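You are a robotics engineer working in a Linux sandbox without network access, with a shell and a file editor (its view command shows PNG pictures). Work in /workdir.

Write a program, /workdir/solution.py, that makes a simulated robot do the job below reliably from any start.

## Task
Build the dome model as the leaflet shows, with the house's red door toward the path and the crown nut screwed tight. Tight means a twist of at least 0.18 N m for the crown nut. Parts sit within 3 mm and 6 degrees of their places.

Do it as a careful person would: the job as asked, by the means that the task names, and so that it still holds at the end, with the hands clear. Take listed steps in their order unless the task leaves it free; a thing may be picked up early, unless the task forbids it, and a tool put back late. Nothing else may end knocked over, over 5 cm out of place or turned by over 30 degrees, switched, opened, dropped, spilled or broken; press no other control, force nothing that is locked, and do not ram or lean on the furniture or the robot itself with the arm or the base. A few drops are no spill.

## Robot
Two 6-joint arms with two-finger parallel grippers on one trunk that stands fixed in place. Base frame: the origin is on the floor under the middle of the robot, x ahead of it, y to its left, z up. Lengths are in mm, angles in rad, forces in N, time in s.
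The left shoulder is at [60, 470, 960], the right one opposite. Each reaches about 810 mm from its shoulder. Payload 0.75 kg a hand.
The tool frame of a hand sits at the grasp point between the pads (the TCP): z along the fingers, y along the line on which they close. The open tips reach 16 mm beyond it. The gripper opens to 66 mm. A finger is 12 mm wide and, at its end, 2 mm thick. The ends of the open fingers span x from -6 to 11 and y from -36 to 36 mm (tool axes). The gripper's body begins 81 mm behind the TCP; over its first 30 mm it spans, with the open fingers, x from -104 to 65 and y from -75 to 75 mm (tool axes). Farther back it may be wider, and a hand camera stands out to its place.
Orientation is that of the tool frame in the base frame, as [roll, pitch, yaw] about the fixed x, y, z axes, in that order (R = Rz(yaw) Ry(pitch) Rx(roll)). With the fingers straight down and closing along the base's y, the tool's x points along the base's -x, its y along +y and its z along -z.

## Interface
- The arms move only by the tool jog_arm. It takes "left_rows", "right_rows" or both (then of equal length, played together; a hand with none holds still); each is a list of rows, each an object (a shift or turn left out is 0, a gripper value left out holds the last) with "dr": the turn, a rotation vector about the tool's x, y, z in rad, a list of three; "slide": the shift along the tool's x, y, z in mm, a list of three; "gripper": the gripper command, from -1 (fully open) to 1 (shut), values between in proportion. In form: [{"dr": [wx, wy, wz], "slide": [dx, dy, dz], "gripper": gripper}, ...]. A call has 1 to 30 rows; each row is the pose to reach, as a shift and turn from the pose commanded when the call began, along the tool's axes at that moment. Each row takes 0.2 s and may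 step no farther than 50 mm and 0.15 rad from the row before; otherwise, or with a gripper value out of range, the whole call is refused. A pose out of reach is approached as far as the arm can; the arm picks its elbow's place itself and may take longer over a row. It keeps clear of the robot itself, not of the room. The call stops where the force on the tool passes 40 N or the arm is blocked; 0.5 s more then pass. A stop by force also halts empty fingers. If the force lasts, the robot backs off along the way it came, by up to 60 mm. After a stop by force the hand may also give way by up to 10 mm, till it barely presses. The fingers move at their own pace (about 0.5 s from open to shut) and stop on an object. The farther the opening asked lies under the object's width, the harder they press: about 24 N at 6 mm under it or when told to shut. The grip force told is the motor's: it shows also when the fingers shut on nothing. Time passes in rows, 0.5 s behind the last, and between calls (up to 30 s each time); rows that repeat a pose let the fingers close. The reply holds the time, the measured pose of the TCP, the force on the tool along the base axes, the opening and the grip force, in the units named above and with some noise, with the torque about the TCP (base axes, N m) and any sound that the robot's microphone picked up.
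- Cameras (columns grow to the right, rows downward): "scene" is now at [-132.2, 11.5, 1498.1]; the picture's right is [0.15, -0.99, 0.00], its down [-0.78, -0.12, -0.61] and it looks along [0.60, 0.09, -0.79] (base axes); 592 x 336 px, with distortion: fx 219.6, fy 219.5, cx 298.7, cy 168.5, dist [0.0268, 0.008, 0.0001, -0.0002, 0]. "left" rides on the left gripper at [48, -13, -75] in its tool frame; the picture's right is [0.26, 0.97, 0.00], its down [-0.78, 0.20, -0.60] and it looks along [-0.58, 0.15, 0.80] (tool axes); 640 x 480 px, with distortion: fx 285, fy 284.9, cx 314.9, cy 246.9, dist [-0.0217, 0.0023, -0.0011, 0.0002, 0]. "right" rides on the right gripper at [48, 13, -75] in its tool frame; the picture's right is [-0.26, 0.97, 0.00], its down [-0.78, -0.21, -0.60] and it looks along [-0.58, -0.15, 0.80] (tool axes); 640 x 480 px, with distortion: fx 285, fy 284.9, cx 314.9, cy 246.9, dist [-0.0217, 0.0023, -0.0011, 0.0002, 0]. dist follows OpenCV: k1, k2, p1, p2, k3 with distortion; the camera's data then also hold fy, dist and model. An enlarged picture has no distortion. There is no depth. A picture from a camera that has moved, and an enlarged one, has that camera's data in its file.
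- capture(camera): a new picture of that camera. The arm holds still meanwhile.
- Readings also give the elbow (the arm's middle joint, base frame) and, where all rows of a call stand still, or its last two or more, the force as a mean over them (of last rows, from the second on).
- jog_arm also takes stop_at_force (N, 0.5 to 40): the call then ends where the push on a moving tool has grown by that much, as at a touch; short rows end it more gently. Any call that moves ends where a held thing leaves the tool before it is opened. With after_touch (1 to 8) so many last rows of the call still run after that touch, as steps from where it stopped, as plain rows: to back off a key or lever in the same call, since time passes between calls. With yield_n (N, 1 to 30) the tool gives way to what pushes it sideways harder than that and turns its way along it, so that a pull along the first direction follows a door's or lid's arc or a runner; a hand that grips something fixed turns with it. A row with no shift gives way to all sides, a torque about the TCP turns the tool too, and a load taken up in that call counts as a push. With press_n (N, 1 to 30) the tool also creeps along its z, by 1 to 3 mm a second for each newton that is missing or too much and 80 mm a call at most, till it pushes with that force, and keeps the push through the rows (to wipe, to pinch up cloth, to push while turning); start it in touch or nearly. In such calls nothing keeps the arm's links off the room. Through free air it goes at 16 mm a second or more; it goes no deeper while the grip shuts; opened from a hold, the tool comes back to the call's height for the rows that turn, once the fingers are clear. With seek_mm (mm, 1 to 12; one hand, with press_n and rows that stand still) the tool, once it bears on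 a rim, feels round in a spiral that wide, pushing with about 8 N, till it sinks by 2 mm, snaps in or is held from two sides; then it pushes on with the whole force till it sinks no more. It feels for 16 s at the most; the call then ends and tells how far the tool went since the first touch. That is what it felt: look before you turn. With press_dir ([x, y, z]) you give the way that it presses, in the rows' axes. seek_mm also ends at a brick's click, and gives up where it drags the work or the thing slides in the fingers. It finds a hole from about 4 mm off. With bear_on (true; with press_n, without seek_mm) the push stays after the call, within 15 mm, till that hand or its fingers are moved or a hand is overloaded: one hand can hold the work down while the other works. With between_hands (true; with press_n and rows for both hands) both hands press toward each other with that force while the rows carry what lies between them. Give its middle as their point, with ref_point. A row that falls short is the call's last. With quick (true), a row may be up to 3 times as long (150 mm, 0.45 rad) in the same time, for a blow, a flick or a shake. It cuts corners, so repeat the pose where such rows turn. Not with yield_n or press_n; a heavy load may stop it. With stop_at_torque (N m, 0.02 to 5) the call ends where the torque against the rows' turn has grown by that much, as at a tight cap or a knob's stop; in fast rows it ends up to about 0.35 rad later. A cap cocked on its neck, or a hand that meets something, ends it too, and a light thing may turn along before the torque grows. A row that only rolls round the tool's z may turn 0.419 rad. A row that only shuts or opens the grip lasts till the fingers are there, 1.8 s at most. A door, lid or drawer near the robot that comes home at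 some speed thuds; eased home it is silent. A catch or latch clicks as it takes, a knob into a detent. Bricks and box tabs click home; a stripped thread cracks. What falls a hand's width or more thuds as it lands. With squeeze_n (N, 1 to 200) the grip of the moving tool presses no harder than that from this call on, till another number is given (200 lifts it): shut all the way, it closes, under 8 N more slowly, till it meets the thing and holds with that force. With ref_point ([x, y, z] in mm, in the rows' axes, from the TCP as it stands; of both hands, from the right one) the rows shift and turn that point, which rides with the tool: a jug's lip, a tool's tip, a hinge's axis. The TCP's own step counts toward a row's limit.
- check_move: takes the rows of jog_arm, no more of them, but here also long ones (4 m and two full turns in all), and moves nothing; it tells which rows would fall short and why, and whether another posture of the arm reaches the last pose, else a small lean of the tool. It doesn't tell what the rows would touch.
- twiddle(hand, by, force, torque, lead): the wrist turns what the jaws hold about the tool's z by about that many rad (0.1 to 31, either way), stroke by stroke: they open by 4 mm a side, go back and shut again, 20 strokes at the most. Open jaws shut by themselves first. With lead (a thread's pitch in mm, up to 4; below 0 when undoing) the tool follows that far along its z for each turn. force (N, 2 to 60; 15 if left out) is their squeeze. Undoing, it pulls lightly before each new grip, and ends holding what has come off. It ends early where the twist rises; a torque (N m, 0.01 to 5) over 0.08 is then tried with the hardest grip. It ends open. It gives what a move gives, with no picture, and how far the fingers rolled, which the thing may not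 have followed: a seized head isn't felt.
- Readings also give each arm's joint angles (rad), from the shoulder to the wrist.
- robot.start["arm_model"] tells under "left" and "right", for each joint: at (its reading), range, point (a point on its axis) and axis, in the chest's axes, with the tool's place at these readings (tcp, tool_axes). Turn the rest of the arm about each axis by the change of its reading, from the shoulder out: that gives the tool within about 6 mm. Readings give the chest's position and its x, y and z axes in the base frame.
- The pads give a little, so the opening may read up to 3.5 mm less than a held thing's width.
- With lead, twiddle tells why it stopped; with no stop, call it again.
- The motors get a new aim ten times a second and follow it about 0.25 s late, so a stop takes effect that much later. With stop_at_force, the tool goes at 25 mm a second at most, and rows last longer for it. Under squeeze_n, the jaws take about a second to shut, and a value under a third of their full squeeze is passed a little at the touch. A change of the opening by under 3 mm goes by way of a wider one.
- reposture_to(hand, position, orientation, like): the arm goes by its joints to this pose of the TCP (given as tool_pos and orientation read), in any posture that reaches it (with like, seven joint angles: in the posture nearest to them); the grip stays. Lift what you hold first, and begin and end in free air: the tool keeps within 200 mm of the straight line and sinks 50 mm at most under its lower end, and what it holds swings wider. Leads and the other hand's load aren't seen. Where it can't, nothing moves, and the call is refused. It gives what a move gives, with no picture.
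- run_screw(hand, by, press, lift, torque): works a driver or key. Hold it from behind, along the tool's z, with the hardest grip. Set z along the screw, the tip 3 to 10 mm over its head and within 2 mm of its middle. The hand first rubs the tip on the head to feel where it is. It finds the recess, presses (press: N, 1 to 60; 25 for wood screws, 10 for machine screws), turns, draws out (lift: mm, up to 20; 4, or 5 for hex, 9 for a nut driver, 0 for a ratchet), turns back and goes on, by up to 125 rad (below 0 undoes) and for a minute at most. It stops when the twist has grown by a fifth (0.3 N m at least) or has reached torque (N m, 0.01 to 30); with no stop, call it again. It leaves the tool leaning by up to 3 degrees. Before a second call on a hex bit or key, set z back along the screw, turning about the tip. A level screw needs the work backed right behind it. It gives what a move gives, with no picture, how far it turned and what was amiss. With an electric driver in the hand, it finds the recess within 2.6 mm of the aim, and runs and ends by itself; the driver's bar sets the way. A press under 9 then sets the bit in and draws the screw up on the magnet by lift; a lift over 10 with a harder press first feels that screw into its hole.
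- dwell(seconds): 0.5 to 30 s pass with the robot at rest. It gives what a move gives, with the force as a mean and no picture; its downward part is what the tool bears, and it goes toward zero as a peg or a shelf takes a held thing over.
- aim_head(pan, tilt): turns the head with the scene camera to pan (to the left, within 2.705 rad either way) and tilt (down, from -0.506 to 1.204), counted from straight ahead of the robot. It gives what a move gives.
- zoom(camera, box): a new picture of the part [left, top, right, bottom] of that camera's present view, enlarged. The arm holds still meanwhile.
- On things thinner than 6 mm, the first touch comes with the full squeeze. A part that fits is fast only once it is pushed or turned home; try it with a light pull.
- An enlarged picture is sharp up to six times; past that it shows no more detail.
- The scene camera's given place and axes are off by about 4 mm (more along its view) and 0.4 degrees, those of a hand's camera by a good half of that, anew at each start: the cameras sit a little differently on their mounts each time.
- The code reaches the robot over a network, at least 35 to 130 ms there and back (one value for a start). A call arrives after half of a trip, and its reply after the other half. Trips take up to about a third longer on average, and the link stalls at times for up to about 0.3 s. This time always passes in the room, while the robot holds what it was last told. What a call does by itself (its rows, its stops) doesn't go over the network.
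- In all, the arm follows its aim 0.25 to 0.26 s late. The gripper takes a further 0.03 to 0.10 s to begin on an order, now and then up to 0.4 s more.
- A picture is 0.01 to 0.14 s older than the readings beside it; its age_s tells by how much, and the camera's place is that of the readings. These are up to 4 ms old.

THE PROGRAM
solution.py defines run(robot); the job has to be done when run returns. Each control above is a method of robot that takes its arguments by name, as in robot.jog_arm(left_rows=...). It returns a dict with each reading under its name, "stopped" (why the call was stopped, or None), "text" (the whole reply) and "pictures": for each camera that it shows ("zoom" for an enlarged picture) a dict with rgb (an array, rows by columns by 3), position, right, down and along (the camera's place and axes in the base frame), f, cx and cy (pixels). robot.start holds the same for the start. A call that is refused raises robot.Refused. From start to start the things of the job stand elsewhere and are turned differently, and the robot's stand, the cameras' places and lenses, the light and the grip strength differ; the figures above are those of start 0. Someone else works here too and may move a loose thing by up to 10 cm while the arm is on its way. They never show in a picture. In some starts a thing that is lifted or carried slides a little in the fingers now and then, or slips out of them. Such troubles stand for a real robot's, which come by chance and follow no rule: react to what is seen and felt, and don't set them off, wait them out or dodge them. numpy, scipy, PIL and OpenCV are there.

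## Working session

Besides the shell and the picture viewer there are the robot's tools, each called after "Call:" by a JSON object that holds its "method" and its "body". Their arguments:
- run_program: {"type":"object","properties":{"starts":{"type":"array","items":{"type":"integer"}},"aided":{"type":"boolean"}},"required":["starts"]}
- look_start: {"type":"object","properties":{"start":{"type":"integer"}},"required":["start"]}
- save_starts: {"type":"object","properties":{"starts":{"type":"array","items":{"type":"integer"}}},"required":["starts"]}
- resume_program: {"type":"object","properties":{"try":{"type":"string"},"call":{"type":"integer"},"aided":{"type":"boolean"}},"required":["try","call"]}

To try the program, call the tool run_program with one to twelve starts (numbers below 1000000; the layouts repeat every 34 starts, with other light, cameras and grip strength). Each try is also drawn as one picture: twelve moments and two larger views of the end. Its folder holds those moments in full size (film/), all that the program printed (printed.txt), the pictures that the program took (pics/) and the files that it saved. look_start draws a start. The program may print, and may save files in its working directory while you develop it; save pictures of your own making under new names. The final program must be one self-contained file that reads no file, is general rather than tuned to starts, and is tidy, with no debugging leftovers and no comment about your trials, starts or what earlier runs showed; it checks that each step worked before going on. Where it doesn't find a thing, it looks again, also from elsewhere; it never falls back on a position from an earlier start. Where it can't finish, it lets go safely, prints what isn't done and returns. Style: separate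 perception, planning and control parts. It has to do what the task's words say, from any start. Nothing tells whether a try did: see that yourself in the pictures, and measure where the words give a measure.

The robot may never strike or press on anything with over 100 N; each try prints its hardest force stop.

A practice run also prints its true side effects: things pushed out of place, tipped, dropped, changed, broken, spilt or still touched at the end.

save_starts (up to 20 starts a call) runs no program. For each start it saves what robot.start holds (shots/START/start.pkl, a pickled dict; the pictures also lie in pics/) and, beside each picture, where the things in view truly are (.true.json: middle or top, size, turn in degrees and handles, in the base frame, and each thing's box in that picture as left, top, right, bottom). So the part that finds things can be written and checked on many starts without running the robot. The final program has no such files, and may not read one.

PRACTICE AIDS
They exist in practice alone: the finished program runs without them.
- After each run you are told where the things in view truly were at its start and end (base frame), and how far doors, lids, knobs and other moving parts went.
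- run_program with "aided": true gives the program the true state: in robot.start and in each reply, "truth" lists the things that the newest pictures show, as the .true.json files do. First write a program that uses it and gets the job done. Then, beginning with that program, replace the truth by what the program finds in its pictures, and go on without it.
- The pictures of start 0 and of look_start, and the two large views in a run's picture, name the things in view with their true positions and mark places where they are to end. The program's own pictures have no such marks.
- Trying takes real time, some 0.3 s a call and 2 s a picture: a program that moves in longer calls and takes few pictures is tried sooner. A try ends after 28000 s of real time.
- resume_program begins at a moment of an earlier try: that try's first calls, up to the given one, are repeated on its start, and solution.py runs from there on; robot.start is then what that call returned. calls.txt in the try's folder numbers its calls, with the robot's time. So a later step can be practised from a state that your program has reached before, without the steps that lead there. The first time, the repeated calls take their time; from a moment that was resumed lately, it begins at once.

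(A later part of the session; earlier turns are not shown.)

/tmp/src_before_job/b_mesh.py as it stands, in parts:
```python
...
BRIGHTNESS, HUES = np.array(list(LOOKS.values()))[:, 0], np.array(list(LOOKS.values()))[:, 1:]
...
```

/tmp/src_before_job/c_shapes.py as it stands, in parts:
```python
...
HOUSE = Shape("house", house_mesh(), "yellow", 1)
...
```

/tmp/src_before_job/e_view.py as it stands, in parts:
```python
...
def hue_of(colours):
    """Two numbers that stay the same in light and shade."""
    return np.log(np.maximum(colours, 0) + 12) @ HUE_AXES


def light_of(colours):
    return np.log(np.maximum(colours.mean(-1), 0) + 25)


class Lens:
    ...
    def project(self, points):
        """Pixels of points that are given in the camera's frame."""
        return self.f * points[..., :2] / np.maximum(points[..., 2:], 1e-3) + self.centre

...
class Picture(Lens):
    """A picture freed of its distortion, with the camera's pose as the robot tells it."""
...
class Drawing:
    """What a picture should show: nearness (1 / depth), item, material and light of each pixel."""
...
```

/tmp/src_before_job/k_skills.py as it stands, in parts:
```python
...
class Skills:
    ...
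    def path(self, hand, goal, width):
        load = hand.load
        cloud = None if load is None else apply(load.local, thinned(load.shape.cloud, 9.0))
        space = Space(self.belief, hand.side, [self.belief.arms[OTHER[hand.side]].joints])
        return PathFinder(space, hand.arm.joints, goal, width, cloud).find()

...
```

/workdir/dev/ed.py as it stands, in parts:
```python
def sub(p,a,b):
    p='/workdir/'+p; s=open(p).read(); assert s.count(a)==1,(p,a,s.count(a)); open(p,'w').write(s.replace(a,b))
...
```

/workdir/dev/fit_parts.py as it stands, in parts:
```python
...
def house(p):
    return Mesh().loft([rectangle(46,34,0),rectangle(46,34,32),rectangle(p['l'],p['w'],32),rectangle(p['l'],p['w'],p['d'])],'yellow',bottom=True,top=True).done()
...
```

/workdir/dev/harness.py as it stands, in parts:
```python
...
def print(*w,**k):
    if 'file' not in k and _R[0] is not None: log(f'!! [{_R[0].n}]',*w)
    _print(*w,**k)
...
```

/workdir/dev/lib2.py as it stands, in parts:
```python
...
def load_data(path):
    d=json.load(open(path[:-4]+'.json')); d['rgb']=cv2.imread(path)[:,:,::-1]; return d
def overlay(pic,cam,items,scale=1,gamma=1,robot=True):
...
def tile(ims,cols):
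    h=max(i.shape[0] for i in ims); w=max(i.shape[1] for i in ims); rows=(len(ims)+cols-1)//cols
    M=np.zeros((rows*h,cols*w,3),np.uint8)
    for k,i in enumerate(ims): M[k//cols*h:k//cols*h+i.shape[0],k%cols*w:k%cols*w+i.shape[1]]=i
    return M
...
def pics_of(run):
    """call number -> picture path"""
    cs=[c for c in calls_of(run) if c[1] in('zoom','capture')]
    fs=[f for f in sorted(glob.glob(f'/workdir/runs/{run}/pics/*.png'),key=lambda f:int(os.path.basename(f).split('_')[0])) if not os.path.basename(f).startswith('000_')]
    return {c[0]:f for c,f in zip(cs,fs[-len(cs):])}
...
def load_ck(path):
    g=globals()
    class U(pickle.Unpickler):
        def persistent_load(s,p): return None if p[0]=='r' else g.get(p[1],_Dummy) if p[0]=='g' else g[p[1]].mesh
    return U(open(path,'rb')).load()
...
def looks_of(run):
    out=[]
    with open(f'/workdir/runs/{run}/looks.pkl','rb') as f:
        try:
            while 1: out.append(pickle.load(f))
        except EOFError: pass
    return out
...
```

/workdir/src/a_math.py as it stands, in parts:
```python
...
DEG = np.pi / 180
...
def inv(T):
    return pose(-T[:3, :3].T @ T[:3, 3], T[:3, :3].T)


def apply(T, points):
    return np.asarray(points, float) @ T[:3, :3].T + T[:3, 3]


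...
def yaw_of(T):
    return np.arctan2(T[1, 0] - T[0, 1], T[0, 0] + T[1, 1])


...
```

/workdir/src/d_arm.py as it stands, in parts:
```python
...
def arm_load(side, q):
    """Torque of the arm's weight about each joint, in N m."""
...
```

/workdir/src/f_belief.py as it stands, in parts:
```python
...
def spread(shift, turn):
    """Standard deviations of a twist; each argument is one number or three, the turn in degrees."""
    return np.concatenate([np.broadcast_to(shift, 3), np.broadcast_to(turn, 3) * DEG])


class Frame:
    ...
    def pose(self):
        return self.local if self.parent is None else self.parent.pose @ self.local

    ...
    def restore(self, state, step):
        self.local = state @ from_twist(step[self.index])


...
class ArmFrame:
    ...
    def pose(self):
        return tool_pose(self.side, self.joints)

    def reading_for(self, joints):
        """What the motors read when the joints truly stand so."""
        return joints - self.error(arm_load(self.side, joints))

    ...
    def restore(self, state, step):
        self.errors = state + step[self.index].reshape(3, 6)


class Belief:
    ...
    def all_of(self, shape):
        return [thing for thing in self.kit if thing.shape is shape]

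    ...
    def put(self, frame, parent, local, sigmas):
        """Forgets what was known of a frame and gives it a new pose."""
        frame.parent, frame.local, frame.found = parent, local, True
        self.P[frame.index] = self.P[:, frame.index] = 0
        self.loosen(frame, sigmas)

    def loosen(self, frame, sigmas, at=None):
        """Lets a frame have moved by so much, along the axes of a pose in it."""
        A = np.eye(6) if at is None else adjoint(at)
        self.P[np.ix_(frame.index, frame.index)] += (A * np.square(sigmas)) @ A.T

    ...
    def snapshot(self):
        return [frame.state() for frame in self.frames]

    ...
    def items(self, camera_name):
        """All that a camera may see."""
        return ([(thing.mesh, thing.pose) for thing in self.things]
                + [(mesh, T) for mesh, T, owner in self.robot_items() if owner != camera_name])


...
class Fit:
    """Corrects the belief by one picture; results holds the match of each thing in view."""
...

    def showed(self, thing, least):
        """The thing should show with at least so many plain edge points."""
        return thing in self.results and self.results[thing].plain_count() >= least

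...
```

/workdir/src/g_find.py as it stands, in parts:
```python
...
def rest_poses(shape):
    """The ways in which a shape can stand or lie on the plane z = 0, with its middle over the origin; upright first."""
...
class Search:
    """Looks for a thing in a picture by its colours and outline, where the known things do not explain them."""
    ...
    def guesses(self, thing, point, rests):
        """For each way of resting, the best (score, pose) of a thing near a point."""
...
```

```bash
cd /workdir; cat src/e_view.py; grep -n "admit\|step\|!!" runs/030_start1/log.txt | head -60 | cut -c1-170
```

```text
# =============================================================================
# Perception: pictures, drawing shapes into them and finding their edges
# =============================================================================

NEAR = 12.0
HUE_AXES = np.array([[1, -0.8], [0, 1.6], [-1, -0.8]], np.float32)


def hue_of(colours):
    """Two numbers that stay the same in light and shade."""
    return np.log(np.maximum(colours, 0) + 12) @ HUE_AXES


def light_of(colours):
    return np.log(np.maximum(colours.mean(-1), 0) + 25)


class Lens:
    """A camera without distortion."""

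    def __init__(self, size, f, centre):
        self.size, self.f, self.centre = np.array(size), float(f), np.array(centre, float)

    def project(self, points):
        """Pixels of points that are given in the camera's frame."""
        return self.f * points[..., :2] / np.maximum(points[..., 2:], 1e-3) + self.centre

    def rays(self, pixels):
        xy = (np.asarray(pixels, float) - self.centre) / self.f
        return np.concatenate([xy, np.ones(xy.shape[:-1] + (1,))], -1)

    def inside(self, pixels, margin=0):
        return np.all((pixels >= margin) & (pixels <= self.size - 1 - margin), axis=-1)


class Picture(Lens):
    """A picture freed of its distortion, with the camera's pose as the robot tells it."""

    def __init__(self, data):
        rgb = np.ascontiguousarray(data["rgb"], np.uint8)
        super().__init__(rgb.shape[1::-1], data["f"], (data["cx"], data["cy"]))
        if "dist" in data:
            given = np.array([[self.f, 0, data["cx"]], [0, data.get("fy", self.f), data["cy"]], [0, 0, 1.0]])
            ideal = given.copy()
            ideal[1, 1] = self.f
            maps = cv2.initUndistortRectifyMap(given, np.array(data["dist"], float), None, ideal,
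                                               tuple(self.size), cv2.CV_32FC1)
            rgb = cv2.remap(rgb, *maps, cv2.INTER_CUBIC, borderMode=cv2.BORDER_REPLICATE)
        self.rgb = rgb
        self.smooth = cv2.GaussianBlur(rgb.astype(np.float32), (0, 0), 0.7)
        u, _, vt = np.linalg.svd(np.array([data["right"], data["down"], data["along"]], float).T)
        self.told = pose(data["position"], u @ vt)
        self.gain = np.ones(3, np.float32)

    def balance(self):
        """Takes out the colour cast, by what is grey in the picture."""
        colours = self.smooth[::3, ::3].reshape(-1, 3)
        colours = colours[(colours.min(1) > 55) & (colours.max(1) < 240)]
        for reach in (0.4, 0.2, 0.1):
            grey = colours[np.linalg.norm(hue_of(colours * self.gain), axis=1) < reach]
            if len(grey) > 100:
                self.gain = np.median(grey.mean(1, keepdims=True) / grey, axis=0)
        return self

    def colours(self, pixels):
        """White-balanced colours at a two-dimensional array of pixels."""
        pixels = pixels.astype(np.float32)
        return cv2.remap(self.smooth, pixels[..., 0], pixels[..., 1], cv2.INTER_LINEAR,
                         borderMode=cv2.BORDER_REPLICATE) * self.gain


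def clip_near(corners):
    """The part of a polygon that lies before the camera."""
    kept = []
    for a, b in zip(corners, np.roll(corners, -1, 0)):
        if a[2] >= NEAR:
            kept.append(a)
        if (a[2] >= NEAR) != (b[2] >= NEAR):
            kept.append(a + (b - a) * (NEAR - a[2]) / (b[2] - a[2]))
    return np.array(kept)


class Drawing:
    """What a picture should show: nearness (1 / depth), item, material and light of each pixel."""

    def __init__(self, picture, camera, items):
        self.picture = picture
        w, h = picture.size
        self.nearness = np.zeros((h, w), np.float32)
        self.face = np.zeros((h, w), np.int32)
        self.u = ((np.arange(w) - picture.centre[0]) / picture.f).astype(np.float32)
        self.v = ((np.arange(h) - picture.centre[1]) / picture.f).astype(np.float32)[:, None]
        item, material, rise = [[-1]], [[0]], [[1.0]]
        first = 1
        for i, (mesh, T) in enumerate(items):
            self.draw(mesh, inv(camera) @ T, first)
            first += len(mesh.faces)
            item.append(np.full(len(mesh.faces), i))
            material.append(mesh.materials)
            rise.append(mesh.normals @ T[2, :3])
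        self.item, self.material, self.rise = map(np.concatenate, (item, material, rise))
        self.light = np.log(BRIGHTNESS[self.material] * (0.58 + np.where(self.rise > 0, 0.42, 0.15) * self.rise) + 25)

    def draw(self, mesh, T, first):
        picture = self.picture
        points = apply(T, mesh.points)
        if points[:, 2].max() < NEAR:
            return
        pixels = picture.project(points)
        normals = mesh.normals @ T[:3, :3].T
        offsets = (normals * apply(T, mesh.centres)).sum(1)
        behind = points[:, 2] < NEAR
        clipped = behind.any()
        w, h = picture.size
        for i in np.flatnonzero(offsets < -1e-3):
            face = mesh.faces[i]
            corners = pixels[face]
            if clipped and behind[face].any():
                if behind[face].all():
                    continue
                corners = picture.project(clip_near(points[face]))
            (x0, y0), (x1, y1) = corners.min(0), corners.max(0)
            x0, y0, x1, y1 = max(int(x0), 0), max(int(y0), 0), min(int(x1) + 2, w), min(int(y1) + 2, h)
            if x0 >= x1 or y0 >= y1:
                continue
            mask = np.zeros((y1 - y0, x1 - x0), np.uint8)
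            cv2.fillConvexPoly(mask, np.round((corners - (x0, y0)) * 8).astype(np.int32), 1, cv2.LINE_8, 3)
            a, b, c = (normals[i] / offsets[i]).astype(np.float32)
            nearness = np.minimum(a * self.u[x0:x1] + (b * self.v[y0:y1] + c),
                                  np.float32(1 / max(points[face, 2].min(), NEAR)))
            window = self.nearness[y0:y1, x0:x1]
            shown = mask.view(bool) & (nearness > window)
            window[shown] = nearness[shown]
            self.face[y0:y1, x0:x1][shown] = first + i

    def index(self, pixels):
        pixels = np.clip(np.round(pixels).astype(int), 0, self.picture.size - 1)
        return pixels[..., 1], pixels[..., 0]


class Edges:
    """Points on the edges of one mesh that a picture should show, with the colours on both sides.

    An edge is plain where two materials meet, so that it shows in any light.
    """

    def __init__(self, drawing, mesh, T, spacing=5.0, most=400):
        picture = self.picture = drawing.picture
        points = apply(T, mesh.points)
        front = ((mesh.normals @ T[:3, :3].T) * apply(T, mesh.centres)).sum(1) < 0
        f, g = front[mesh.edge_faces.T]
        ends = mesh.edges[((f != g) | (mesh.sharp & f)) & (points[mesh.edges, 2].min(1) > NEAR)]
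        a, b = picture.project(points[ends[:, 0]]), picture.project(points[ends[:, 1]])
        length = np.minimum(np.linalg.norm(b - a, axis=1), 1500) + 1e-6
        along = np.concatenate([[0], np.cumsum(length)])
        at = np.arange(spacing / 2, along[-1], spacing)
        which = np.searchsorted(along, at) - 1
        share = ((at - along[which]) / length[which])[:, None]
        where = points[ends[which, 0]] * (1 - share) + points[ends[which, 1]] * share
        normal = unit(b - a)[which][:, ::-1] * (1, -1)
        pixel = picture.project(where)
        left, right = (drawing.index(pixel + side * normal) for side in (-2.0, 2.0))
        nearest = np.maximum(drawing.nearness[left], drawing.nearness[right])
        farthest = np.minimum(drawing.nearness[left], drawing.nearness[right])
        depth = where[:, 2]
        slack = 1.0 + 3.0 * depth / picture.f
        faces = np.c_[drawing.face[left], drawing.face[right]]
        keep = (picture.inside(pixel, 3) & (faces[:, 0] != faces[:, 1])
                & (nearest * (depth - 3 * slack) < 1) & (farthest * (depth - slack) < 1))
        for side in (-6.0, -2.0, 2.0, 6.0):
            beside = drawing.index(pixel + side * normal)
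            material = drawing.material[drawing.face[beside]]
            keep &= material != MATERIALS.index("robot")
            if MATERIALS.index("finger") not in mesh.materials:
                keep &= (material != MATERIALS.index("finger")) | (drawing.nearness[beside] * (depth - 1) < 1)
        materials, light = drawing.material[faces], np.diff(drawing.light[faces])[:, 0]
        coloured = np.linalg.norm(np.diff(HUES[materials], axis=1)[:, 0], axis=1) > 0.27
        keep = np.flatnonzero(keep & (coloured | (np.abs(light) > 0.12)))
        if len(keep) > most:
            keep = keep[np.linspace(0, len(keep) - 1, most).astype(int)]
        self.ends, self.share = ends[which[keep]], share[keep]
        self.points, self.pixel, self.normal = apply(inv(T), where[keep]), pixel[keep], normal[keep]
        self.hues, self.light, self.coloured = HUES[materials[keep]], light[keep], coloured[keep]
        self.akin = (self.hues[:, :, 0].min(1) > 0.5) & (np.ptp(self.hues[:, :, 1], axis=1) < 0.4)
        self.mixed = np.ptp(materials[keep], axis=1) > 0
        self.plain = (self.coloured & ~self.akin) | (self.mixed & (np.abs(self.light) > 0.5))

    def __len__(self):
        return len(self.pixel)

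    def strength(self, before, after, chosen=slice(None)):
        """How well a step between two colours matches the expected one, from 0 to 1."""
        hues, light = self.hues[chosen, :, None], self.light[chosen, None]
        change = hues[:, 1] - hues[:, 0]
        size = np.linalg.norm(change, axis=2) + 1e-6
        seen = hue_of(before) - hues[:, 0], hue_of(after) - hues[:, 1]
        by_hue = 1.0
        for side, sign in ((0, 1), (1, -1)):
            along = (seen[side] * change).sum(2) / size
            across = (seen[side] ** 2).sum(2) - along ** 2
            leeway = 0.2 + 0.25 * np.linalg.norm(hues[:, side], axis=2)
            by_hue = by_hue * np.clip(2.1 - 3.5 * sign * along / size, 0, 1) / (1 + (across / leeway ** 2) ** 2)
        by_hue = by_hue * np.clip(3 * (1 + ((seen[1] - seen[0]) * change).sum(2) / size ** 2) - 0.5, 0, 1)
        step = np.maximum((light_of(after) - light_of(before)) * np.sign(light), 0)
        leeway = np.where(self.mixed & self.akin, 0.5, 0.06)[chosen, None]
        by_light = np.tanh(step / (0.4 * np.abs(light) + 0.08)) / (1 + (((seen[1] - seen[0]) ** 2).sum(2) / leeway) ** 2)
        return np.where(self.coloured[chosen, None], by_hue, by_light)

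    def search(self, reach):
        """Looks across each edge; gives the places of its three best matches and their strengths."""
        offsets = np.arange(-reach - 2, reach + 3)
        colours = self.picture.colours(self.pixel[:, None] + offsets[:, None] * self.normal[:, None])
        steps = colours[:, 2:] - colours[:, :-2]
        towards = unit((self.hues[:, 1] - self.hues[:, 0]) @ np.linalg.pinv(HUE_AXES))
        slope = np.where(self.coloured[:, None], np.einsum("nkc,nc->nk", steps, towards) + 0.5 * np.abs(steps.mean(2)),
                         steps.mean(2) * np.sign(self.light)[:, None])
        strength = self.strength(colours[:, :-4], colours[:, 4:])
        low, mid, high = slope[:, :-2], slope[:, 1:-1], slope[:, 2:]
        strength = strength * ((mid >= low) & (mid > high) & (mid > 0))
        place = offsets[2:-2] + 0.5 * (high - low) / np.maximum(2 * mid - low - high, 1e-6)
        best = np.argsort(-strength, axis=1)[:, :3]
        return np.clip(np.take_along_axis(place, best, 1), -99, 99), np.take_along_axis(strength, best, 1)

    def jacobian(self, T):
        """Offsets along the normals with the mesh at T, and their change with a twist of the mesh."""
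        points = apply(T, self.points)
        offset = ((self.picture.project(points) - self.pixel) * self.normal).sum(1)
        z = points[:, 2:]
        pull = np.c_[self.normal, -(self.normal * points[:, :2] / z).sum(1)] * self.picture.f / z
        pull = pull @ T[:3, :3]
        return offset, np.c_[pull, np.cross(self.points, pull)]


def settle(offset, places, strengths, sigma):
    """Soft choice among the matches of each edge point: (gap to its match, weight)."""
    gaps = places - offset[:, None]
    weights = strengths ** 2 * np.exp(-0.5 * (gaps / sigma) ** 2)
    total = weights.sum(1)
    return (weights * gaps).sum(1) / (total + 1e-9), total / (total + 0.15)

1:   [11] admit scene base True [0.76] [565.15  -1.26 764.53] [ 0. -0.  1.] 0
4:   [14] admit scene rack False [0.01]
5:   [15] admit scene rack True [0.29] [576.97 323.56 809.8 ] [ 0. -0.  1.] 0
6:   [16] admit scene tree True [0.67] [385.68 257.36 775.54] [0.01 0.   1.  ] 0
7:   [17] admit scene tree True [0.62] [529.92 516.31 775.56] [0.01 0.01 1.  ] 0
8:   [18] admit scene mast False [-0.14]
9:   [19] admit scene mast True [0.54] [511.97 230.85 820.5 ] [ 0.   -0.01  1.  ] 101
10:   [20] admit scene house False [-0.71]
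11:   [21] admit scene house False [-0.4]
12:   [22] admit scene house False [-0.47]
13:   [23] admit scene house False [-0.73]
14:   [24] admit scene roof False [0.15]
15:   [25] admit scene roof False [-0.7]
16:   [26] admit scene roof False [-0.62]
17:   [27] admit scene roof False [0.]
18:   [28] admit scene nut False [-0.71]
19:   [29] admit scene nut False [-0.18]
20:   [30] admit scene nut False [-0.37]
21:   [31] admit scene nut False [-0.27]
23:   [33] admit scene hoop True [0.59] [ 596.01 -296.97  751.26] [0. 0. 1.] 0
24:   [34] admit scene house True [0.82] [ 489.78 -511.45  760.15] [-0.01 -0.01  1.  ] 95
25:   [35] admit scene roof False [0.28]
26:   [36] admit scene roof False [0.26]
27:   [37] admit scene roof True [0.79] [ 399.12 -519.54  757.92] [-0. -0.  1.] 57
28:   [38] admit scene nut False [-0.75]
29:   [39] admit scene nut False [0.4]
30:   [40] admit scene nut True [0.72] [ 403.2  -330.84  752.39] [-0. -0.  1.] 0
32:   [43] admit left mast True [0.61 0.61] [515.24 231.   819.43] [0. 0. 1.] 161
35:[44] step house pick 0.67 right [ 0.  0. 24.] 34.0 0.3s
38:!! [49] Setback: the right hand lost sight of the house
44:   [58] admit scene house False [1.]
45:   [59] admit scene house False [1.]
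47:   [61] admit scene house False [-0.71 -0.73 -0.7  -0.72 -0.71 -0.72]
48:   [62] admit scene house False [-0.38 -0.67 -0.44 -0.67 -0.38 -0.46]
49:   [63] admit scene house False [-0.47 -0.65 -0.47 -0.65 -0.47 -0.5 ]
50:   [64] admit scene house False [-0.51 -0.53 -0.55 -0.53 -0.51 -0.52]
52:   [66] admit scene house True [0.84 0.64 0.69 0.64 0.84 0.82] [ 551.2  -568.46  758.7 ] [ 0.01 -0.01 -1.  ] -173
54:   [69] admit right house True [0.84 0.68 0.6  0.68 0.84 0.82 0.84] [ 560.88 -567.68  758.33] [ 0.02 -0.04 -1.  ] -139
59:[72] step house pick 2.04 right [ 0.  0. 17.] 46.0 0.2s
65:[82] step house hand over 1.89 left [ 0.  0. 24.] 34.0 0.0s
73:[95] step house set in 0.23 0.0s
93:[116] step roof pick 0.52 right [ 0.  0. 16.] 50.0 0.1s
99:[125] step roof set in 0.14 0.0s
127:!! [168] Setback: the roof does not go in
136:[179] step roof set in 0.97 0.0s
164:!! [221] Setback: the roof does not go in
173:[232] step roof set in 1.77 0.1s
201:!! [271] Setback: the roof does not go in
210:[282] step roof set down 1.90 0.2s
214:[291] step roof pick 0.59 right [ 0.  0. 16.] 50.0 0.1s
220:[301] step roof set in 0.29 0.0s
248:!! [341] Setback: the roof does not go in
257:[351] step roof set in 1.05 0.0s
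285:!! [387] Setback: the roof does not go in
294:[397] step roof set in 1.84 0.0s
322:!! [442] Setback: the roof does not go in
331:[452] step roof set down 2.58 0.2s
335:[460] step roof pick 1.34 right [ 0.  0. 16.] 50.0 0.1s
341:[470] step roof set in 0.57 0.0s
369:!! [514] Setback: the roof does not go in
```

```bash
cd /workdir; cat > /tmp/q.py <<'E'
import sys; sys.path.insert(0,'/workdir/dev')
from lib2 import *
P=pics_of('030_start1'); print([n for n in P if n<120])
ims=[cv2.resize(cv2.imread(P[n]),(480,360)) for n in (34,66,69,70,115,114)]
cv2.imwrite('/tmp/a.png',tile(ims,3))
E
python3 /tmp/q.py
```

```text
[2, 3, 9, 10, 11, 12, 13, 14, 15, 16, 17, 18, 19, 20, 21, 22, 23, 24, 25, 26, 27, 28, 29, 30, 31, 32, 33, 34, 35, 36, 37, 38, 39, 40, 42, 43, 44, 46, 49, 54, 55, 56, 57, 58, 59, 60, 61, 62, 63, 64, 65, 66, 68, 69, 70, 71, 72, 74, 77, 82, 84, 87, 90, 95, 98, 100, 102, 103, 108, 109, 112, 113, 114, 115, 116, 118]
```

View /tmp/a.png

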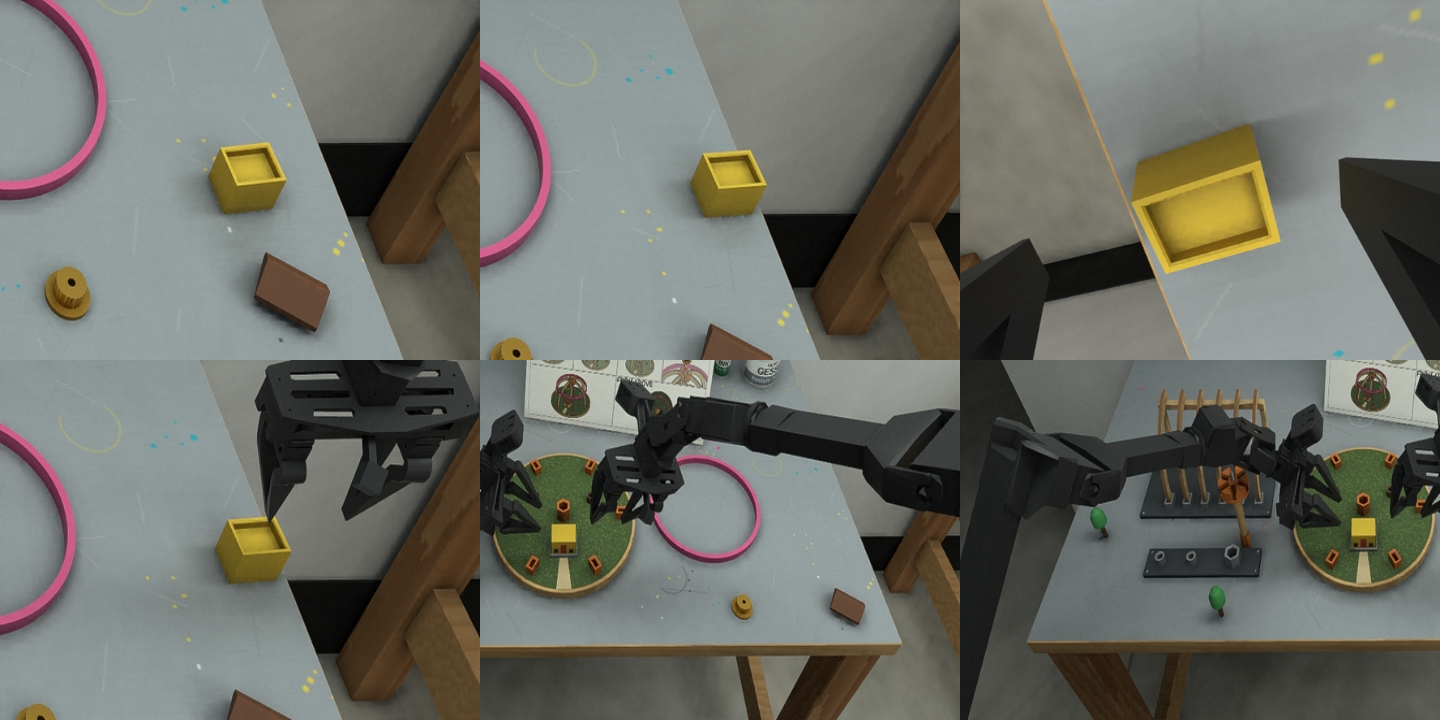

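```bash
cd /workdir; cat src/b_mesh.py | sed -n 1,60p; cat dev/survey_test.py; cat dev/mock.py
```

```text
# =============================================================================
# Geometry: shapes
# =============================================================================

# The look of each material: its brightness where it faces up, and its hue (red against blue, green against both).
LOOKS = {
    "table": (150, 0, 0), "turf": (82, 0.26, 0.43), "wood": (160, 0.54, 0.11), "orange": (130, 1.1, 0.05),
    "bark": (60, 0.42, 0.02), "steel": (135, 0, 0), "sand": (185, 0.38, 0.1), "leaf": (90, -0.05, 0.87),
    "yellow": (150, 1.04, 0.55), "red": (95, 0.9, -0.52), "glass": (55, 0.17, 0.14), "tile": (85, 0.65, -0.08),
    "pink": (140, 0.4, -0.73), "brass": (135, 0.95, 0.37), "plate": (60, -0.04, -0.01), "hole": (22, 0.85, 0.2),
    "robot": (36, 0.03, 0), "finger": (36, 0.04, 0),
}
MATERIALS = list(LOOKS)
BRIGHTNESS, HUES = np.array(list(LOOKS.values()))[:, 0], np.array(list(LOOKS.values()))[:, 1:]


class Mesh:
    """Convex flat faces, counter-clockwise from outside, each of one material."""

    def __init__(self):
        self.points, self.faces, self.materials = [], [], []

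    def loft(self, rings, material, bottom=False, top=False):
        """Joins rings of points by quads; material is a name, or one name for each band."""
        start, n = len(self.points), len(rings[0])
        names = [material] * (len(rings) - 1) if isinstance(material, str) else material
        for ring in rings:
            self.points.extend(np.asarray(ring, float))
        for i, name in enumerate(names):
            a, b = start + i * n, start + (i + 1) * n
            for j in range(n):
                k = (j + 1) % n
                self.add_face([a + j, a + k, b + k, b + j], name)
        if bottom:
            self.add_face(range(start + n - 1, start - 1, -1), names[0])
        if top:
            last = start + (len(rings) - 1) * n
            self.add_face(range(last, last + n), top if isinstance(top, str) else names[-1])
        return self

    def box(self, low, high, material):
        size, at = np.subtract(high, low), np.add(high, low) / 2
        return self.loft([rectangle(size[0], size[1], z, at) for z in (low[2], high[2])], material, True, True)

    def lathe(self, profile, material, n=24, at=(0, 0), bottom=False, top=False):
        """Turns a list of (radius, height) about the vertical."""
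        return self.loft([circle(r, z, n, at) for r, z in profile], material, bottom, top)

    def socket(self, outline, wall, floor, top, material, T=np.eye(4), chamfer=1.5):
        """A wall round a hole with a chamfer; outline(margin, height) gives the hole grown by a margin."""
        rings = outline(wall, floor), outline(wall, top), outline(chamfer, top), outline(0, top - chamfer), outline(0, floor)
        return self.loft([apply(T, ring) for ring in rings], material)

    def patch(self, corners, material):
        start = len(self.points)
        self.points.extend(np.asarray(corners, float))
        self.add_face(range(start, start + len(corners)), material)
        return self

from lib2 import *
NAMES={'plywood rib':RIB,'model tree':TREE,'dome mast':MAST,'model house':HOUSE,'house roof':ROOF,'pink hoop':HOOP,'crown nut':NUT,'round turf base':BASE}
class NoHands(Exception): pass
class Fake:
    Refused=KeyError
    def __init__(s,n):
        s.fresh,s.rest,s.whole,s.tiles=pickle.load(open(f'/workdir/runs/029_start{n}/mosaic.pkl','rb')); s.n=0; s.shots=[]
    def aim_head(s,**a): return s.rest
    def capture(s,camera): return {'pictures':{camera:s.fresh['pictures'][camera]}}
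    def zoom(s,camera,box):
        s.n+=1; d=s.fresh['pictures']['scene']; k=592/(box[2]-box[0]); f,cx,cy=d['f']*k,(d['cx']-box[0])*k,(d['cy']-box[1])*k
        out=np.zeros((336,592,3),np.uint8)
        for t in [s.whole]+[t for _,t in s.tiles]:
            r=f/t['f']; src=np.ascontiguousarray(t['rgb']); M=np.array([[r,0,cx-r*t['cx']],[0,r,cy-r*t['cy']]])
            if r<.8: src=cv2.GaussianBlur(src,(0,0),.45/r)
            im=cv2.warpAffine(src,M,(592,336),flags=cv2.INTER_CUBIC,borderMode=cv2.BORDER_REPLICATE); m=cv2.warpAffine(np.full(src.shape[:2],255,np.uint8),M,(592,336))==255
            out[m]=im[m]
        return {'pictures':{'zoom':dict(s.whole,rgb=out,f=f,cx=cx,cy=cy)}}
    def reposture_to(s,**a): raise NoHands()
    jog_arm=reposture_to
for n in map(int,sys.argv[1:]):
    R=Fake(n); lenses={k:Picture(R.fresh['pictures'][k]).balance() for k in SIDES}
    B=Belief(R.fresh,lenses); L=Link(R,B,R.fresh); E=Eyes(L,lenses); S=Survey(Skills(L,E)); t0=time.time()
    S.find_base(); print(n,'table',B.table.pose[:3,3],'%.1fs'%(time.time()-t0))
    try: S.find_missing()
    except NoHands: print('  needs hands')
    print('  missing',[t.shape.name for t in B.missing],R.n,'zooms %.1fs'%(time.time()-t0))
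    tr=json.load(open(f'/workdir/shots/{n}/pics/000_scene.true.json'))['things']
    b=[t for t in tr if 'turf' in t['name']][0]['centre']; d0=B.base.pose[:3,3]-(b[0],b[1],740); out=[]
    for t in B.things:
        if t.shape is RACK: c=dict(centre=(b[0]+25,b[1]+307.5),foot_top_z=[740],yaw=0)
        elif t.shape is RIB: continue
        else: c=min([x for x in tr if NAMES.get(x['name']) is t.shape] or [dict(centre=(0,0),foot_top_z=[0],yaw=0)],key=lambda x:norm(np.array(x['centre'][:2])-t.pose[:2,3]))
        d=t.pose[:3,3]-d0-(*c['centre'][:2],c['foot_top_z'][0]); y=wrap(yaw_of(t.pose)-(c['yaw']+30*(t.shape is MAST)+90*(t.shape is BASE))*DEG,2*np.pi/(t.shape.symmetry or 3600))/DEG
        out.append('%s(%.0f %.0f %.0f|%.0f)'%(t.shape.name,*d,y))
    print('  ',*out)
    f=E.look('scene',B.things,B.table.pose[:3,3],380); cv2.imwrite(f'/tmp/sv{n}.png',overlay(f.picture,f.camera_pose,B.items('scene'),1,robot=False))
"""mock.py layout [seed] [key=value...]: runs the job against a kinematic stand-in"""
from lib2 import *
exec(open('/workdir/dev/harness.py').read())
PIN=np.linalg.pinv(HUE_AXES)
class Obj:
    def __init__(s,shape,T): s.shape,s.T,s.hands,s.rel,s.on=shape,T,[],None,None
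    pose=property(lambda s:s.T); carriers=[]
class Mock:
    class Refused(Exception): pass
    def __init__(s,n,seed=0,drop=0,slide=0,shove=0):
        s.rng=r=np.random.default_rng(seed+100*n); s.drop,s.slide,s.shove=drop,slide,shove; s.clock=0; s.hits={}
        st=s.start=pickle.load(open(f'/workdir/shots/{n}/start.pkl','rb')); tr=json.load(open(f'/workdir/shots/{n}/pics/000_scene.true.json'))['things']
        bx,by=[t for t in tr if 'turf' in t['name']][0]['centre'][:2]; s.base=Obj(BASE,pose((bx,by,740))); s.rack=Obj(RACK,pose((bx+25,by+307.5,740)))
        s.objs=[s.base,s.rack]+[Obj(RIB,s.rack.T@pose((0,(k-2.5)*37,9),rot_z(np.pi))) for k in range(6)]
        s.objs+=[Obj(NAMES[t['name']],pose((*t['centre'][:2],t['foot_top_z'][0]),rot_z((t['yaw']+30*('mast' in t['name']))*DEG))) for t in tr if NAMES.get(t['name'],RIB) is not RIB]
        s.places=leaflet(s); s.turned=0
        s.cmd={k:read_pose(st,k) for k in SIDES}; s.read={k:solve_joints(k,s.cmd[k]) for k in SIDES}; s.off={k:r.normal(0,.015,6) for k in SIDES}; s.w={k:66. for k in SIDES}
        s.lens={k:Picture(v) for k,v in st['pictures'].items()}; s.mount={k:pose(CAMERA_AT[k],(inv(s.cmd[k])@s.lens[k].told)[:3,:3]) for k in SIDES}
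        s.err={k:from_twist(r.normal(size=6)*spread(2,.2)) for k in s.lens}; s.twist=0
    def all_of(s,sh): return [o for o in s.objs if o.shape is sh]
    def tool(s,k): return tool_pose(k,s.read[k]+s.off[k])
    def reply(s,stopped=None):
        r=dict(stopped=stopped,text='',clock=s.clock,pictures={})
        for k in SIDES:
            T=tool_pose(k,s.read[k]); r.update({k+'_tool_pos':T[:3,3],k+'_orientation':Rotation.from_matrix(T[:3,:3]).as_euler('xyz'),k+'_width':s.w[k],k+'_ft_torque':s.twist*UP,k+'_contact_force':np.zeros(3),k+'_grip_force':0})
        return r
    def dwell(s,**a): return s.reply()
    aim_head=dwell
    def zoom(s,camera,box,key='zoom'):
        L=s.lens[camera]; k=L.size[0]/(box[2]-box[0]); lens=Lens(L.size,L.f*k,(L.centre-box[:2])*k)
        told=L.told if camera=='scene' else tool_pose(camera,s.read[camera])@s.mount[camera]; cam=(told if camera=='scene' else s.tool(camera)@s.mount[camera])@s.err[camera]
        items=[(o.shape.mesh,o.T) for o in s.objs]
        for a in SIDES:
            T=s.tool(a); items+=[(FINGERS[g],T@pose((0,g*s.w[a]/2,0))) for g in(1,-1)]+[(HAND_MESH,T)]+[(LINK_MESH,l) for l in link_poses(a,s.read[a]+s.off[a])]+[(CAMERA_MESH[a],T)]*(a!=camera)
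        d=Drawing(Lens(lens.size*2,lens.f*2,lens.centre*2+.5),cam,items); c=np.exp(HUES[d.material]@PIN); c=c/c.mean(1,keepdims=True)*(np.exp(d.light)-13)[:,None]-12
        rgb=cv2.GaussianBlur(cv2.resize(np.clip(c,0,255).astype(np.uint8)[d.face],tuple(lens.size),interpolation=cv2.INTER_AREA),(0,0),.6)
        return {'stopped':None,'pictures':{key:dict(rgb=rgb,f=lens.f,cx=lens.centre[0],cy=lens.centre[1],position=told[:3,3],right=told[:3,0],down=told[:3,1],along=told[:3,2])}}
    def capture(s,camera): return s.zoom(camera,[0,0,*s.lens[camera].size],camera)
    def go(s,k,T):
        q=solve_joints(k,T); l=arm_load(k,q); q=q+Hand.GIVE*l; p=Hand.PLAY+Hand.PLAY_PER_LOAD*abs(l); T0=s.tool(k)
        s.cmd[k]=T; s.read[k]=np.clip(s.read[k],q-p,q+p); T1=s.tool(k); s.clock+=.2
        for o in s.objs:
            if k in o.hands and o.on is not None and o.shape is NUT:
                s.turned-=rotvec(T1[:3,:3]@T0[:3,:3].T)[2]; s.twist=.4*(s.turned>37.6); s.turned=min(s.turned,37.7); o.T=o.on.pose@pose((0,0,-s.turned/2/np.pi))
            elif o.hands[:1]==[k]: o.T=T1@o.rel; o.on=None
            elif norm(o.T[:3,3]-T1[:3,3])<400 and k not in o.hands and not (o.shape is NUT and o.on):
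                g=hand_gap(k,apply(inv(T1)@o.T,o.shape.cloud),s.w[k],1)
                if g<-2.5: s.hits[o.shape.name]=min(s.hits.get(o.shape.name,0),round(float(g),1))
    def settle(s,o,bounce=0):
        for p in s.places:
            if p.shape is o.shape:
                d=p.offset(o)
                if norm(d[:2,3])<2.5 and -5<d[2,3]<p.entry+5 and norm(rotvec(d))<8*DEG: o.T=p.pose@pose(R=rot_z(yaw_of(inv(p.pose)@o.T)-yaw_of(d))); o.on=p; return
        mid=apply(o.T,o.shape.centre); rests=rest_poses(o.shape); R=rot(s.rng.normal(size=3)*bounce)@o.T[:3,:3]; rest=max(rests,key=lambda r:r[2,:3]@R[2])
        for t in range(200):
            xy=mid[:2]+s.rng.normal(size=2)*bounce*(20+t); r=norm(xy-s.base.T[:2,3])
            o.T=pose((*xy,740+18*(r<145)),rot_z(yaw_of(R@rest[:3,:3].T)))@rest
            pts=np.concatenate([apply(x.T,x.shape.cloud) for x in s.objs if x is not o]); pts=pts[pts[:,2]>742+18*(r<145)]
            if not bounce or (cKDTree(pts).query(apply(o.T,o.shape.cloud))[0].min()>5 and xy[0]>250): break
    def grip(s,k,g):
        w=33*(1-g); T=s.tool(k); s.twist=0
        for o in sorted(s.objs[2:],key=lambda o:o.shape is not NUT):
            p=apply(inv(T)@o.T,o.shape.cloud); y=p[(abs(p[:,0]-3)<8)&(p[:,2]>2)&(p[:,2]<17)&(abs(p[:,1])<s.w[k]/2+2),1]
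            if k in o.hands:
                if w<=s.w[k]: return
                o.hands.remove(k)
                if o.hands: o.rel=inv(s.tool(o.hands[0]))@o.T
                elif o.on is None: s.settle(o)
            elif o.shape is NUT and o.on is not None and len(y) and w<20: o.hands.append(k); s.w[k]=25.; return
            elif len(y)>1 and np.ptp(y)>max(w,3):
                o.hands.append(k); o.rel=pose((0,-(y.max()+y.min())/2,0))@inv(T)@o.T if len(o.hands)==1 else o.rel; s.w[k]=np.ptp(y)-1; return
        s.w[k]=w
    def reposture_to(s,hand,position,orientation): s.go(hand,pose(position,Rotation.from_euler('xyz',orientation).as_matrix())); return s.reply()
    def jog_arm(s,squeeze_n=None,**a):
        (k,rows),=a.items(); k=k[:-5]; c0=s.cmd[k]; assert 1<=len(rows)<=30
        if s.clock>25 and len(rows)>8 and s.rng.random()<s.shove:
            o=min([o for o in s.objs if not o.hands and o.on is None and o.shape not in(BASE,RACK,RIB)] or [None],key=lambda o:o and norm(o.T[:3,3]-(c0@from_twist(np.r_[rows[-1]['slide'],rows[-1]['dr']]))[:3,3]))
            if o: o.T=shifted(o.T,60*heading(s.rng.uniform(0,6.3))); s.settle(o,.05); print('## shoved',o.shape.name)
        for r in rows:
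            s.go(k,c0@from_twist(np.r_[r['slide'],r['dr']]))
            if 'gripper' in r: s.grip(k,r['gripper'])
            for o in s.objs:
                if o.hands==[k] and o.on is None and o.T[2,3]>800:
                    if s.rng.random()<s.drop: o.hands=[]; s.settle(o,1); s.w[k]=0; s.cmd[k]=tool_pose(k,s.read[k]); print('## dropped',o.shape.name,o.T[:3,3],o.T[2,:3]); return s.reply('the held thing left the tool')
                    if s.rng.random()<s.slide: d=s.rng.normal(size=6)*spread((2,0,2),(0,5,0)); o.rel=pose(PAD)@from_twist(d)@pose(-PAD)@o.rel; print('## slid',o.shape.name,d*np.r_[1,1,1,57,57,57])
        return s.reply()
n=int(sys.argv[1]); d=f'/tmp/mock_{"_".join(sys.argv[1:])}'; os.system(f'rm -rf {d}; mkdir {d}'); os.chdir(d); out=sys.stdout; sys.stdout=open('printed.txt','w',1)
M=Mock(n,**{kv.split('=')[0]:eval(kv.split('=')[1]) for kv in sys.argv[2:]}); t0=time.time(); OVERLAYS=False; CHECKPOINTS=False
run(M); sys.stdout=out
print(*sys.argv[1:],'seated',sum(o.on is not None for o in M.objs),'turned %.0f'%M.turned,'hits',M.hits,'%.0fs'%(time.time()-t0)); os.system("grep -E 'Setback|Not done|##|Error' printed.txt | cut -c1-120")
```

```bash
cd /workdir; cp -r src /tmp/src_030; cat dev/ed.py; python3 - <<'E'
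import sys; sys.path.insert(0,'/workdir/dev')
from ed import *
sub('src/f_belief.py','''    def showed(self, thing, least):''','''    def blotchiness(self, thing):
        """How far a thing's pixels are from the colours and the shading that its faces should have."""
        mesh, picture = thing.mesh, self.picture
        drawing = Drawing(picture, self.camera_pose, [(mesh, thing.pose), *self.belief.items(self.name)])
        shown = cv2.erode((drawing.item[drawing.face] == 0).astype(np.uint8), np.ones((3, 3))) > 0
        faces, colours = drawing.face[shown] - 1, picture.smooth[shown] * picture.gain
        if len(faces) < 20:
            return 1.0
        materials, light = mesh.materials[faces], light_of(colours)
        terms = np.c_[materials[:, None] == np.unique(materials), mesh.normals[faces]]
        shading = light - terms @ np.linalg.lstsq(terms, light, rcond=None)[0]
        hues = hue_of(colours) - HUES[materials]
        return float(np.sqrt(np.mean(shading ** 2 + 0.2 * ((hues - np.median(hues, axis=0)) ** 2).sum(1))))

    def showed(self, thing, least):''')
E
cat > /tmp/q.py <<'E'
import sys; sys.path.insert(0,'/workdir/dev')
from lib2 import *
run='030_start1'; P=pics_of(run); LK={l[0]:l for l in looks_of(run)}
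job=load_ck('/workdir/runs/030_start1/ck_44.pkl'); B=job.belief; house=B.all_of(HOUSE)[0]
def setup(n,near,name):
    l=LK[near]; pic=Picture(load_data(P[n])); pic.gain=job.eyes.lenses[name].gain
    for side,(q,w) in l[4].items(): B.arms[side].read=B.arms[side].reading_for(q); B.arms[side].load=arm_load(side,B.arms[side].read); B.arms[side].width=w
    return pic,l
for n,near,name in ((34,44,'scene'),(66,68,'scene'),(69,68,'right'),(71,71,'right'),(72,72,'right'),(44,44,'scene')):
    if near not in LK: continue
    name=LK[near][1] if n==near else name
    pic,l=setup(n,near,name); mid=[apply(T,HOUSE.centre) for s,T,q in l[3] if s=='house'][0]
    house.found=False; g=Search(B,name,pic).guesses(house,mid,rest_poses(HOUSE)); print(n,name)
    for score,T in g:
        before,P0=B.snapshot(),B.P.copy(); B.put(house,B.table,inv(B.table.pose)@T,np.zeros(6)); B.loosen(house,spread((5,5,3),(3,3,5)),inv(T)@pose(house.middle))
        f=Fit(B,name,pic).run([house]); m=f.results.get(house)
        print('  ',T[2,:3].round(),'%.2f'%score,m and '%.2f %.2f'%(m.quality,m.overall),'%.3f'%f.blotchiness(house),round(yaw_of(house.pose)/DEG)); B.restore(before); B.P=P0
E
python3 /tmp/q.py
```

```text
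def sub(p,a,b):
    p='/workdir/'+p; s=open(p).read(); assert s.count(a)==1,(p,a,s.count(a)); open(p,'w').write(s.replace(a,b))
def cut(p,a,b,new):
    p='/workdir/'+p; s=open(p).read(); assert s.count(a)==1,(p,a,s.count(a)); i=s.index(a); j=s.index(b,i) if b else len(s); open(p,'w').write(s[:i]+new+s[j:])
34 scene
   [0. 0. 1.] 0.83 0.86 0.49 0.149 95
   [-1.  0.  0.] 0.67 0.46 0.44 0.296 5
   [ 0. -1.  0.] 0.67 0.48 0.48 0.274 -87
   [1. 0. 0.] 0.67 0.47 0.29 0.323 6
   [ 0.  0. -1.] 0.83 0.86 0.81 0.206 -175
   [0. 1. 0.] 0.82 0.78 0.72 0.212 92
66 scene
   [0. 0. 1.] 0.84 0.85 0.51 0.147 94
   [-1.  0.  0.] 0.65 0.49 0.27 0.310 95
   [ 0. -1.  0.] 0.69 0.50 0.54 0.263 -90
   [1. 0. 0.] 0.65 0.45 0.43 0.296 95
   [ 0.  0. -1.] 0.84 0.86 0.82 0.199 -171
   [0. 1. 0.] 0.84 0.79 0.74 0.202 90
69 right
   [0. 0. 1.] 0.83 0.86 0.57 0.133 96
   [-1.  0.  0.] 0.68 0.33 0.39 0.293 23
   [ 0. -1.  0.] 0.59 0.43 0.46 0.259 -85
   [1. 0. 0.] 0.68 0.34 0.31 0.303 23
   [ 0.  0. -1.] 0.83 0.85 0.84 0.173 -142
   [0. 1. 0.] 0.81 0.71 0.71 0.178 95
71 scene
   [0. 0. 1.] 0.00 None 1.000 -12
   [-1.  0.  0.] 0.00 None 1.000 -12
   [ 0. -1.  0.] 0.00 None 1.000 -12
   [1. 0. 0.] 0.00 None 1.000 -12
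   [ 0.  0. -1.] 0.00 None 1.000 0
   [0. 1. 0.] 0.00 None 1.000 -12
72 scene
   [0. 0. 1.] 0.77 0.82 0.67 0.155 98
   [-1.  0.  0.] 0.63 0.55 0.31 0.303 98
   [ 0. -1.  0.] 0.63 0.48 0.51 0.273 -85
   [1. 0. 0.] 0.63 0.48 0.44 0.274 99
   [ 0.  0. -1.] 0.77 0.82 0.77 0.189 -110
   [0. 1. 0.] 0.77 0.82 0.77 0.194 95
44 scene
   [0. 0. 1.] 0.83 0.86 0.48 0.149 95
   [-1.  0.  0.] 0.67 0.46 0.44 0.295 5
   [ 0. -1.  0.] 0.67 0.49 0.50 0.272 -87
   [1. 0. 0.] 0.67 0.47 0.29 0.322 6
   [ 0.  0. -1.] 0.83 0.86 0.80 0.206 180
   [0. 1. 0.] 0.82 0.78 0.70 0.213 92
```

```bash
cd /workdir; cat >> /tmp/q.py <<'E'
ims=[]
for n,near,name in ((69,68,'right'),(66,68,'scene')):
    pic,l=setup(n,near,name); mid=[apply(T,HOUSE.centre) for s,T,q in LK[72][3] if s=='house'][0]
    house.found=False; score,T=Search(B,name,pic).guesses(house,mid,rest_poses(HOUSE)[:1])[0]
    B.put(house,B.table,inv(B.table.pose)@T,np.zeros(6)); B.loosen(house,spread((5,5,3),(1,1,5)),inv(T)@pose(house.middle)); f=Fit(B,name,pic).run([house])
    k=3 if name=='right' else 6; im=overlay(pic,f.camera_pose,[(HOUSE.mesh,house.pose)],k,robot=False); c=(pic.project(apply(inv(f.camera_pose),house.middle))*k).astype(int); ims.append(im[c[1]-350:c[1]+350,c[0]-350:c[0]+350])
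cv2.imwrite('/tmp/a.png',tile(ims,2))
E
python3 /tmp/q.py >/dev/null
```

```text
(no output)
```

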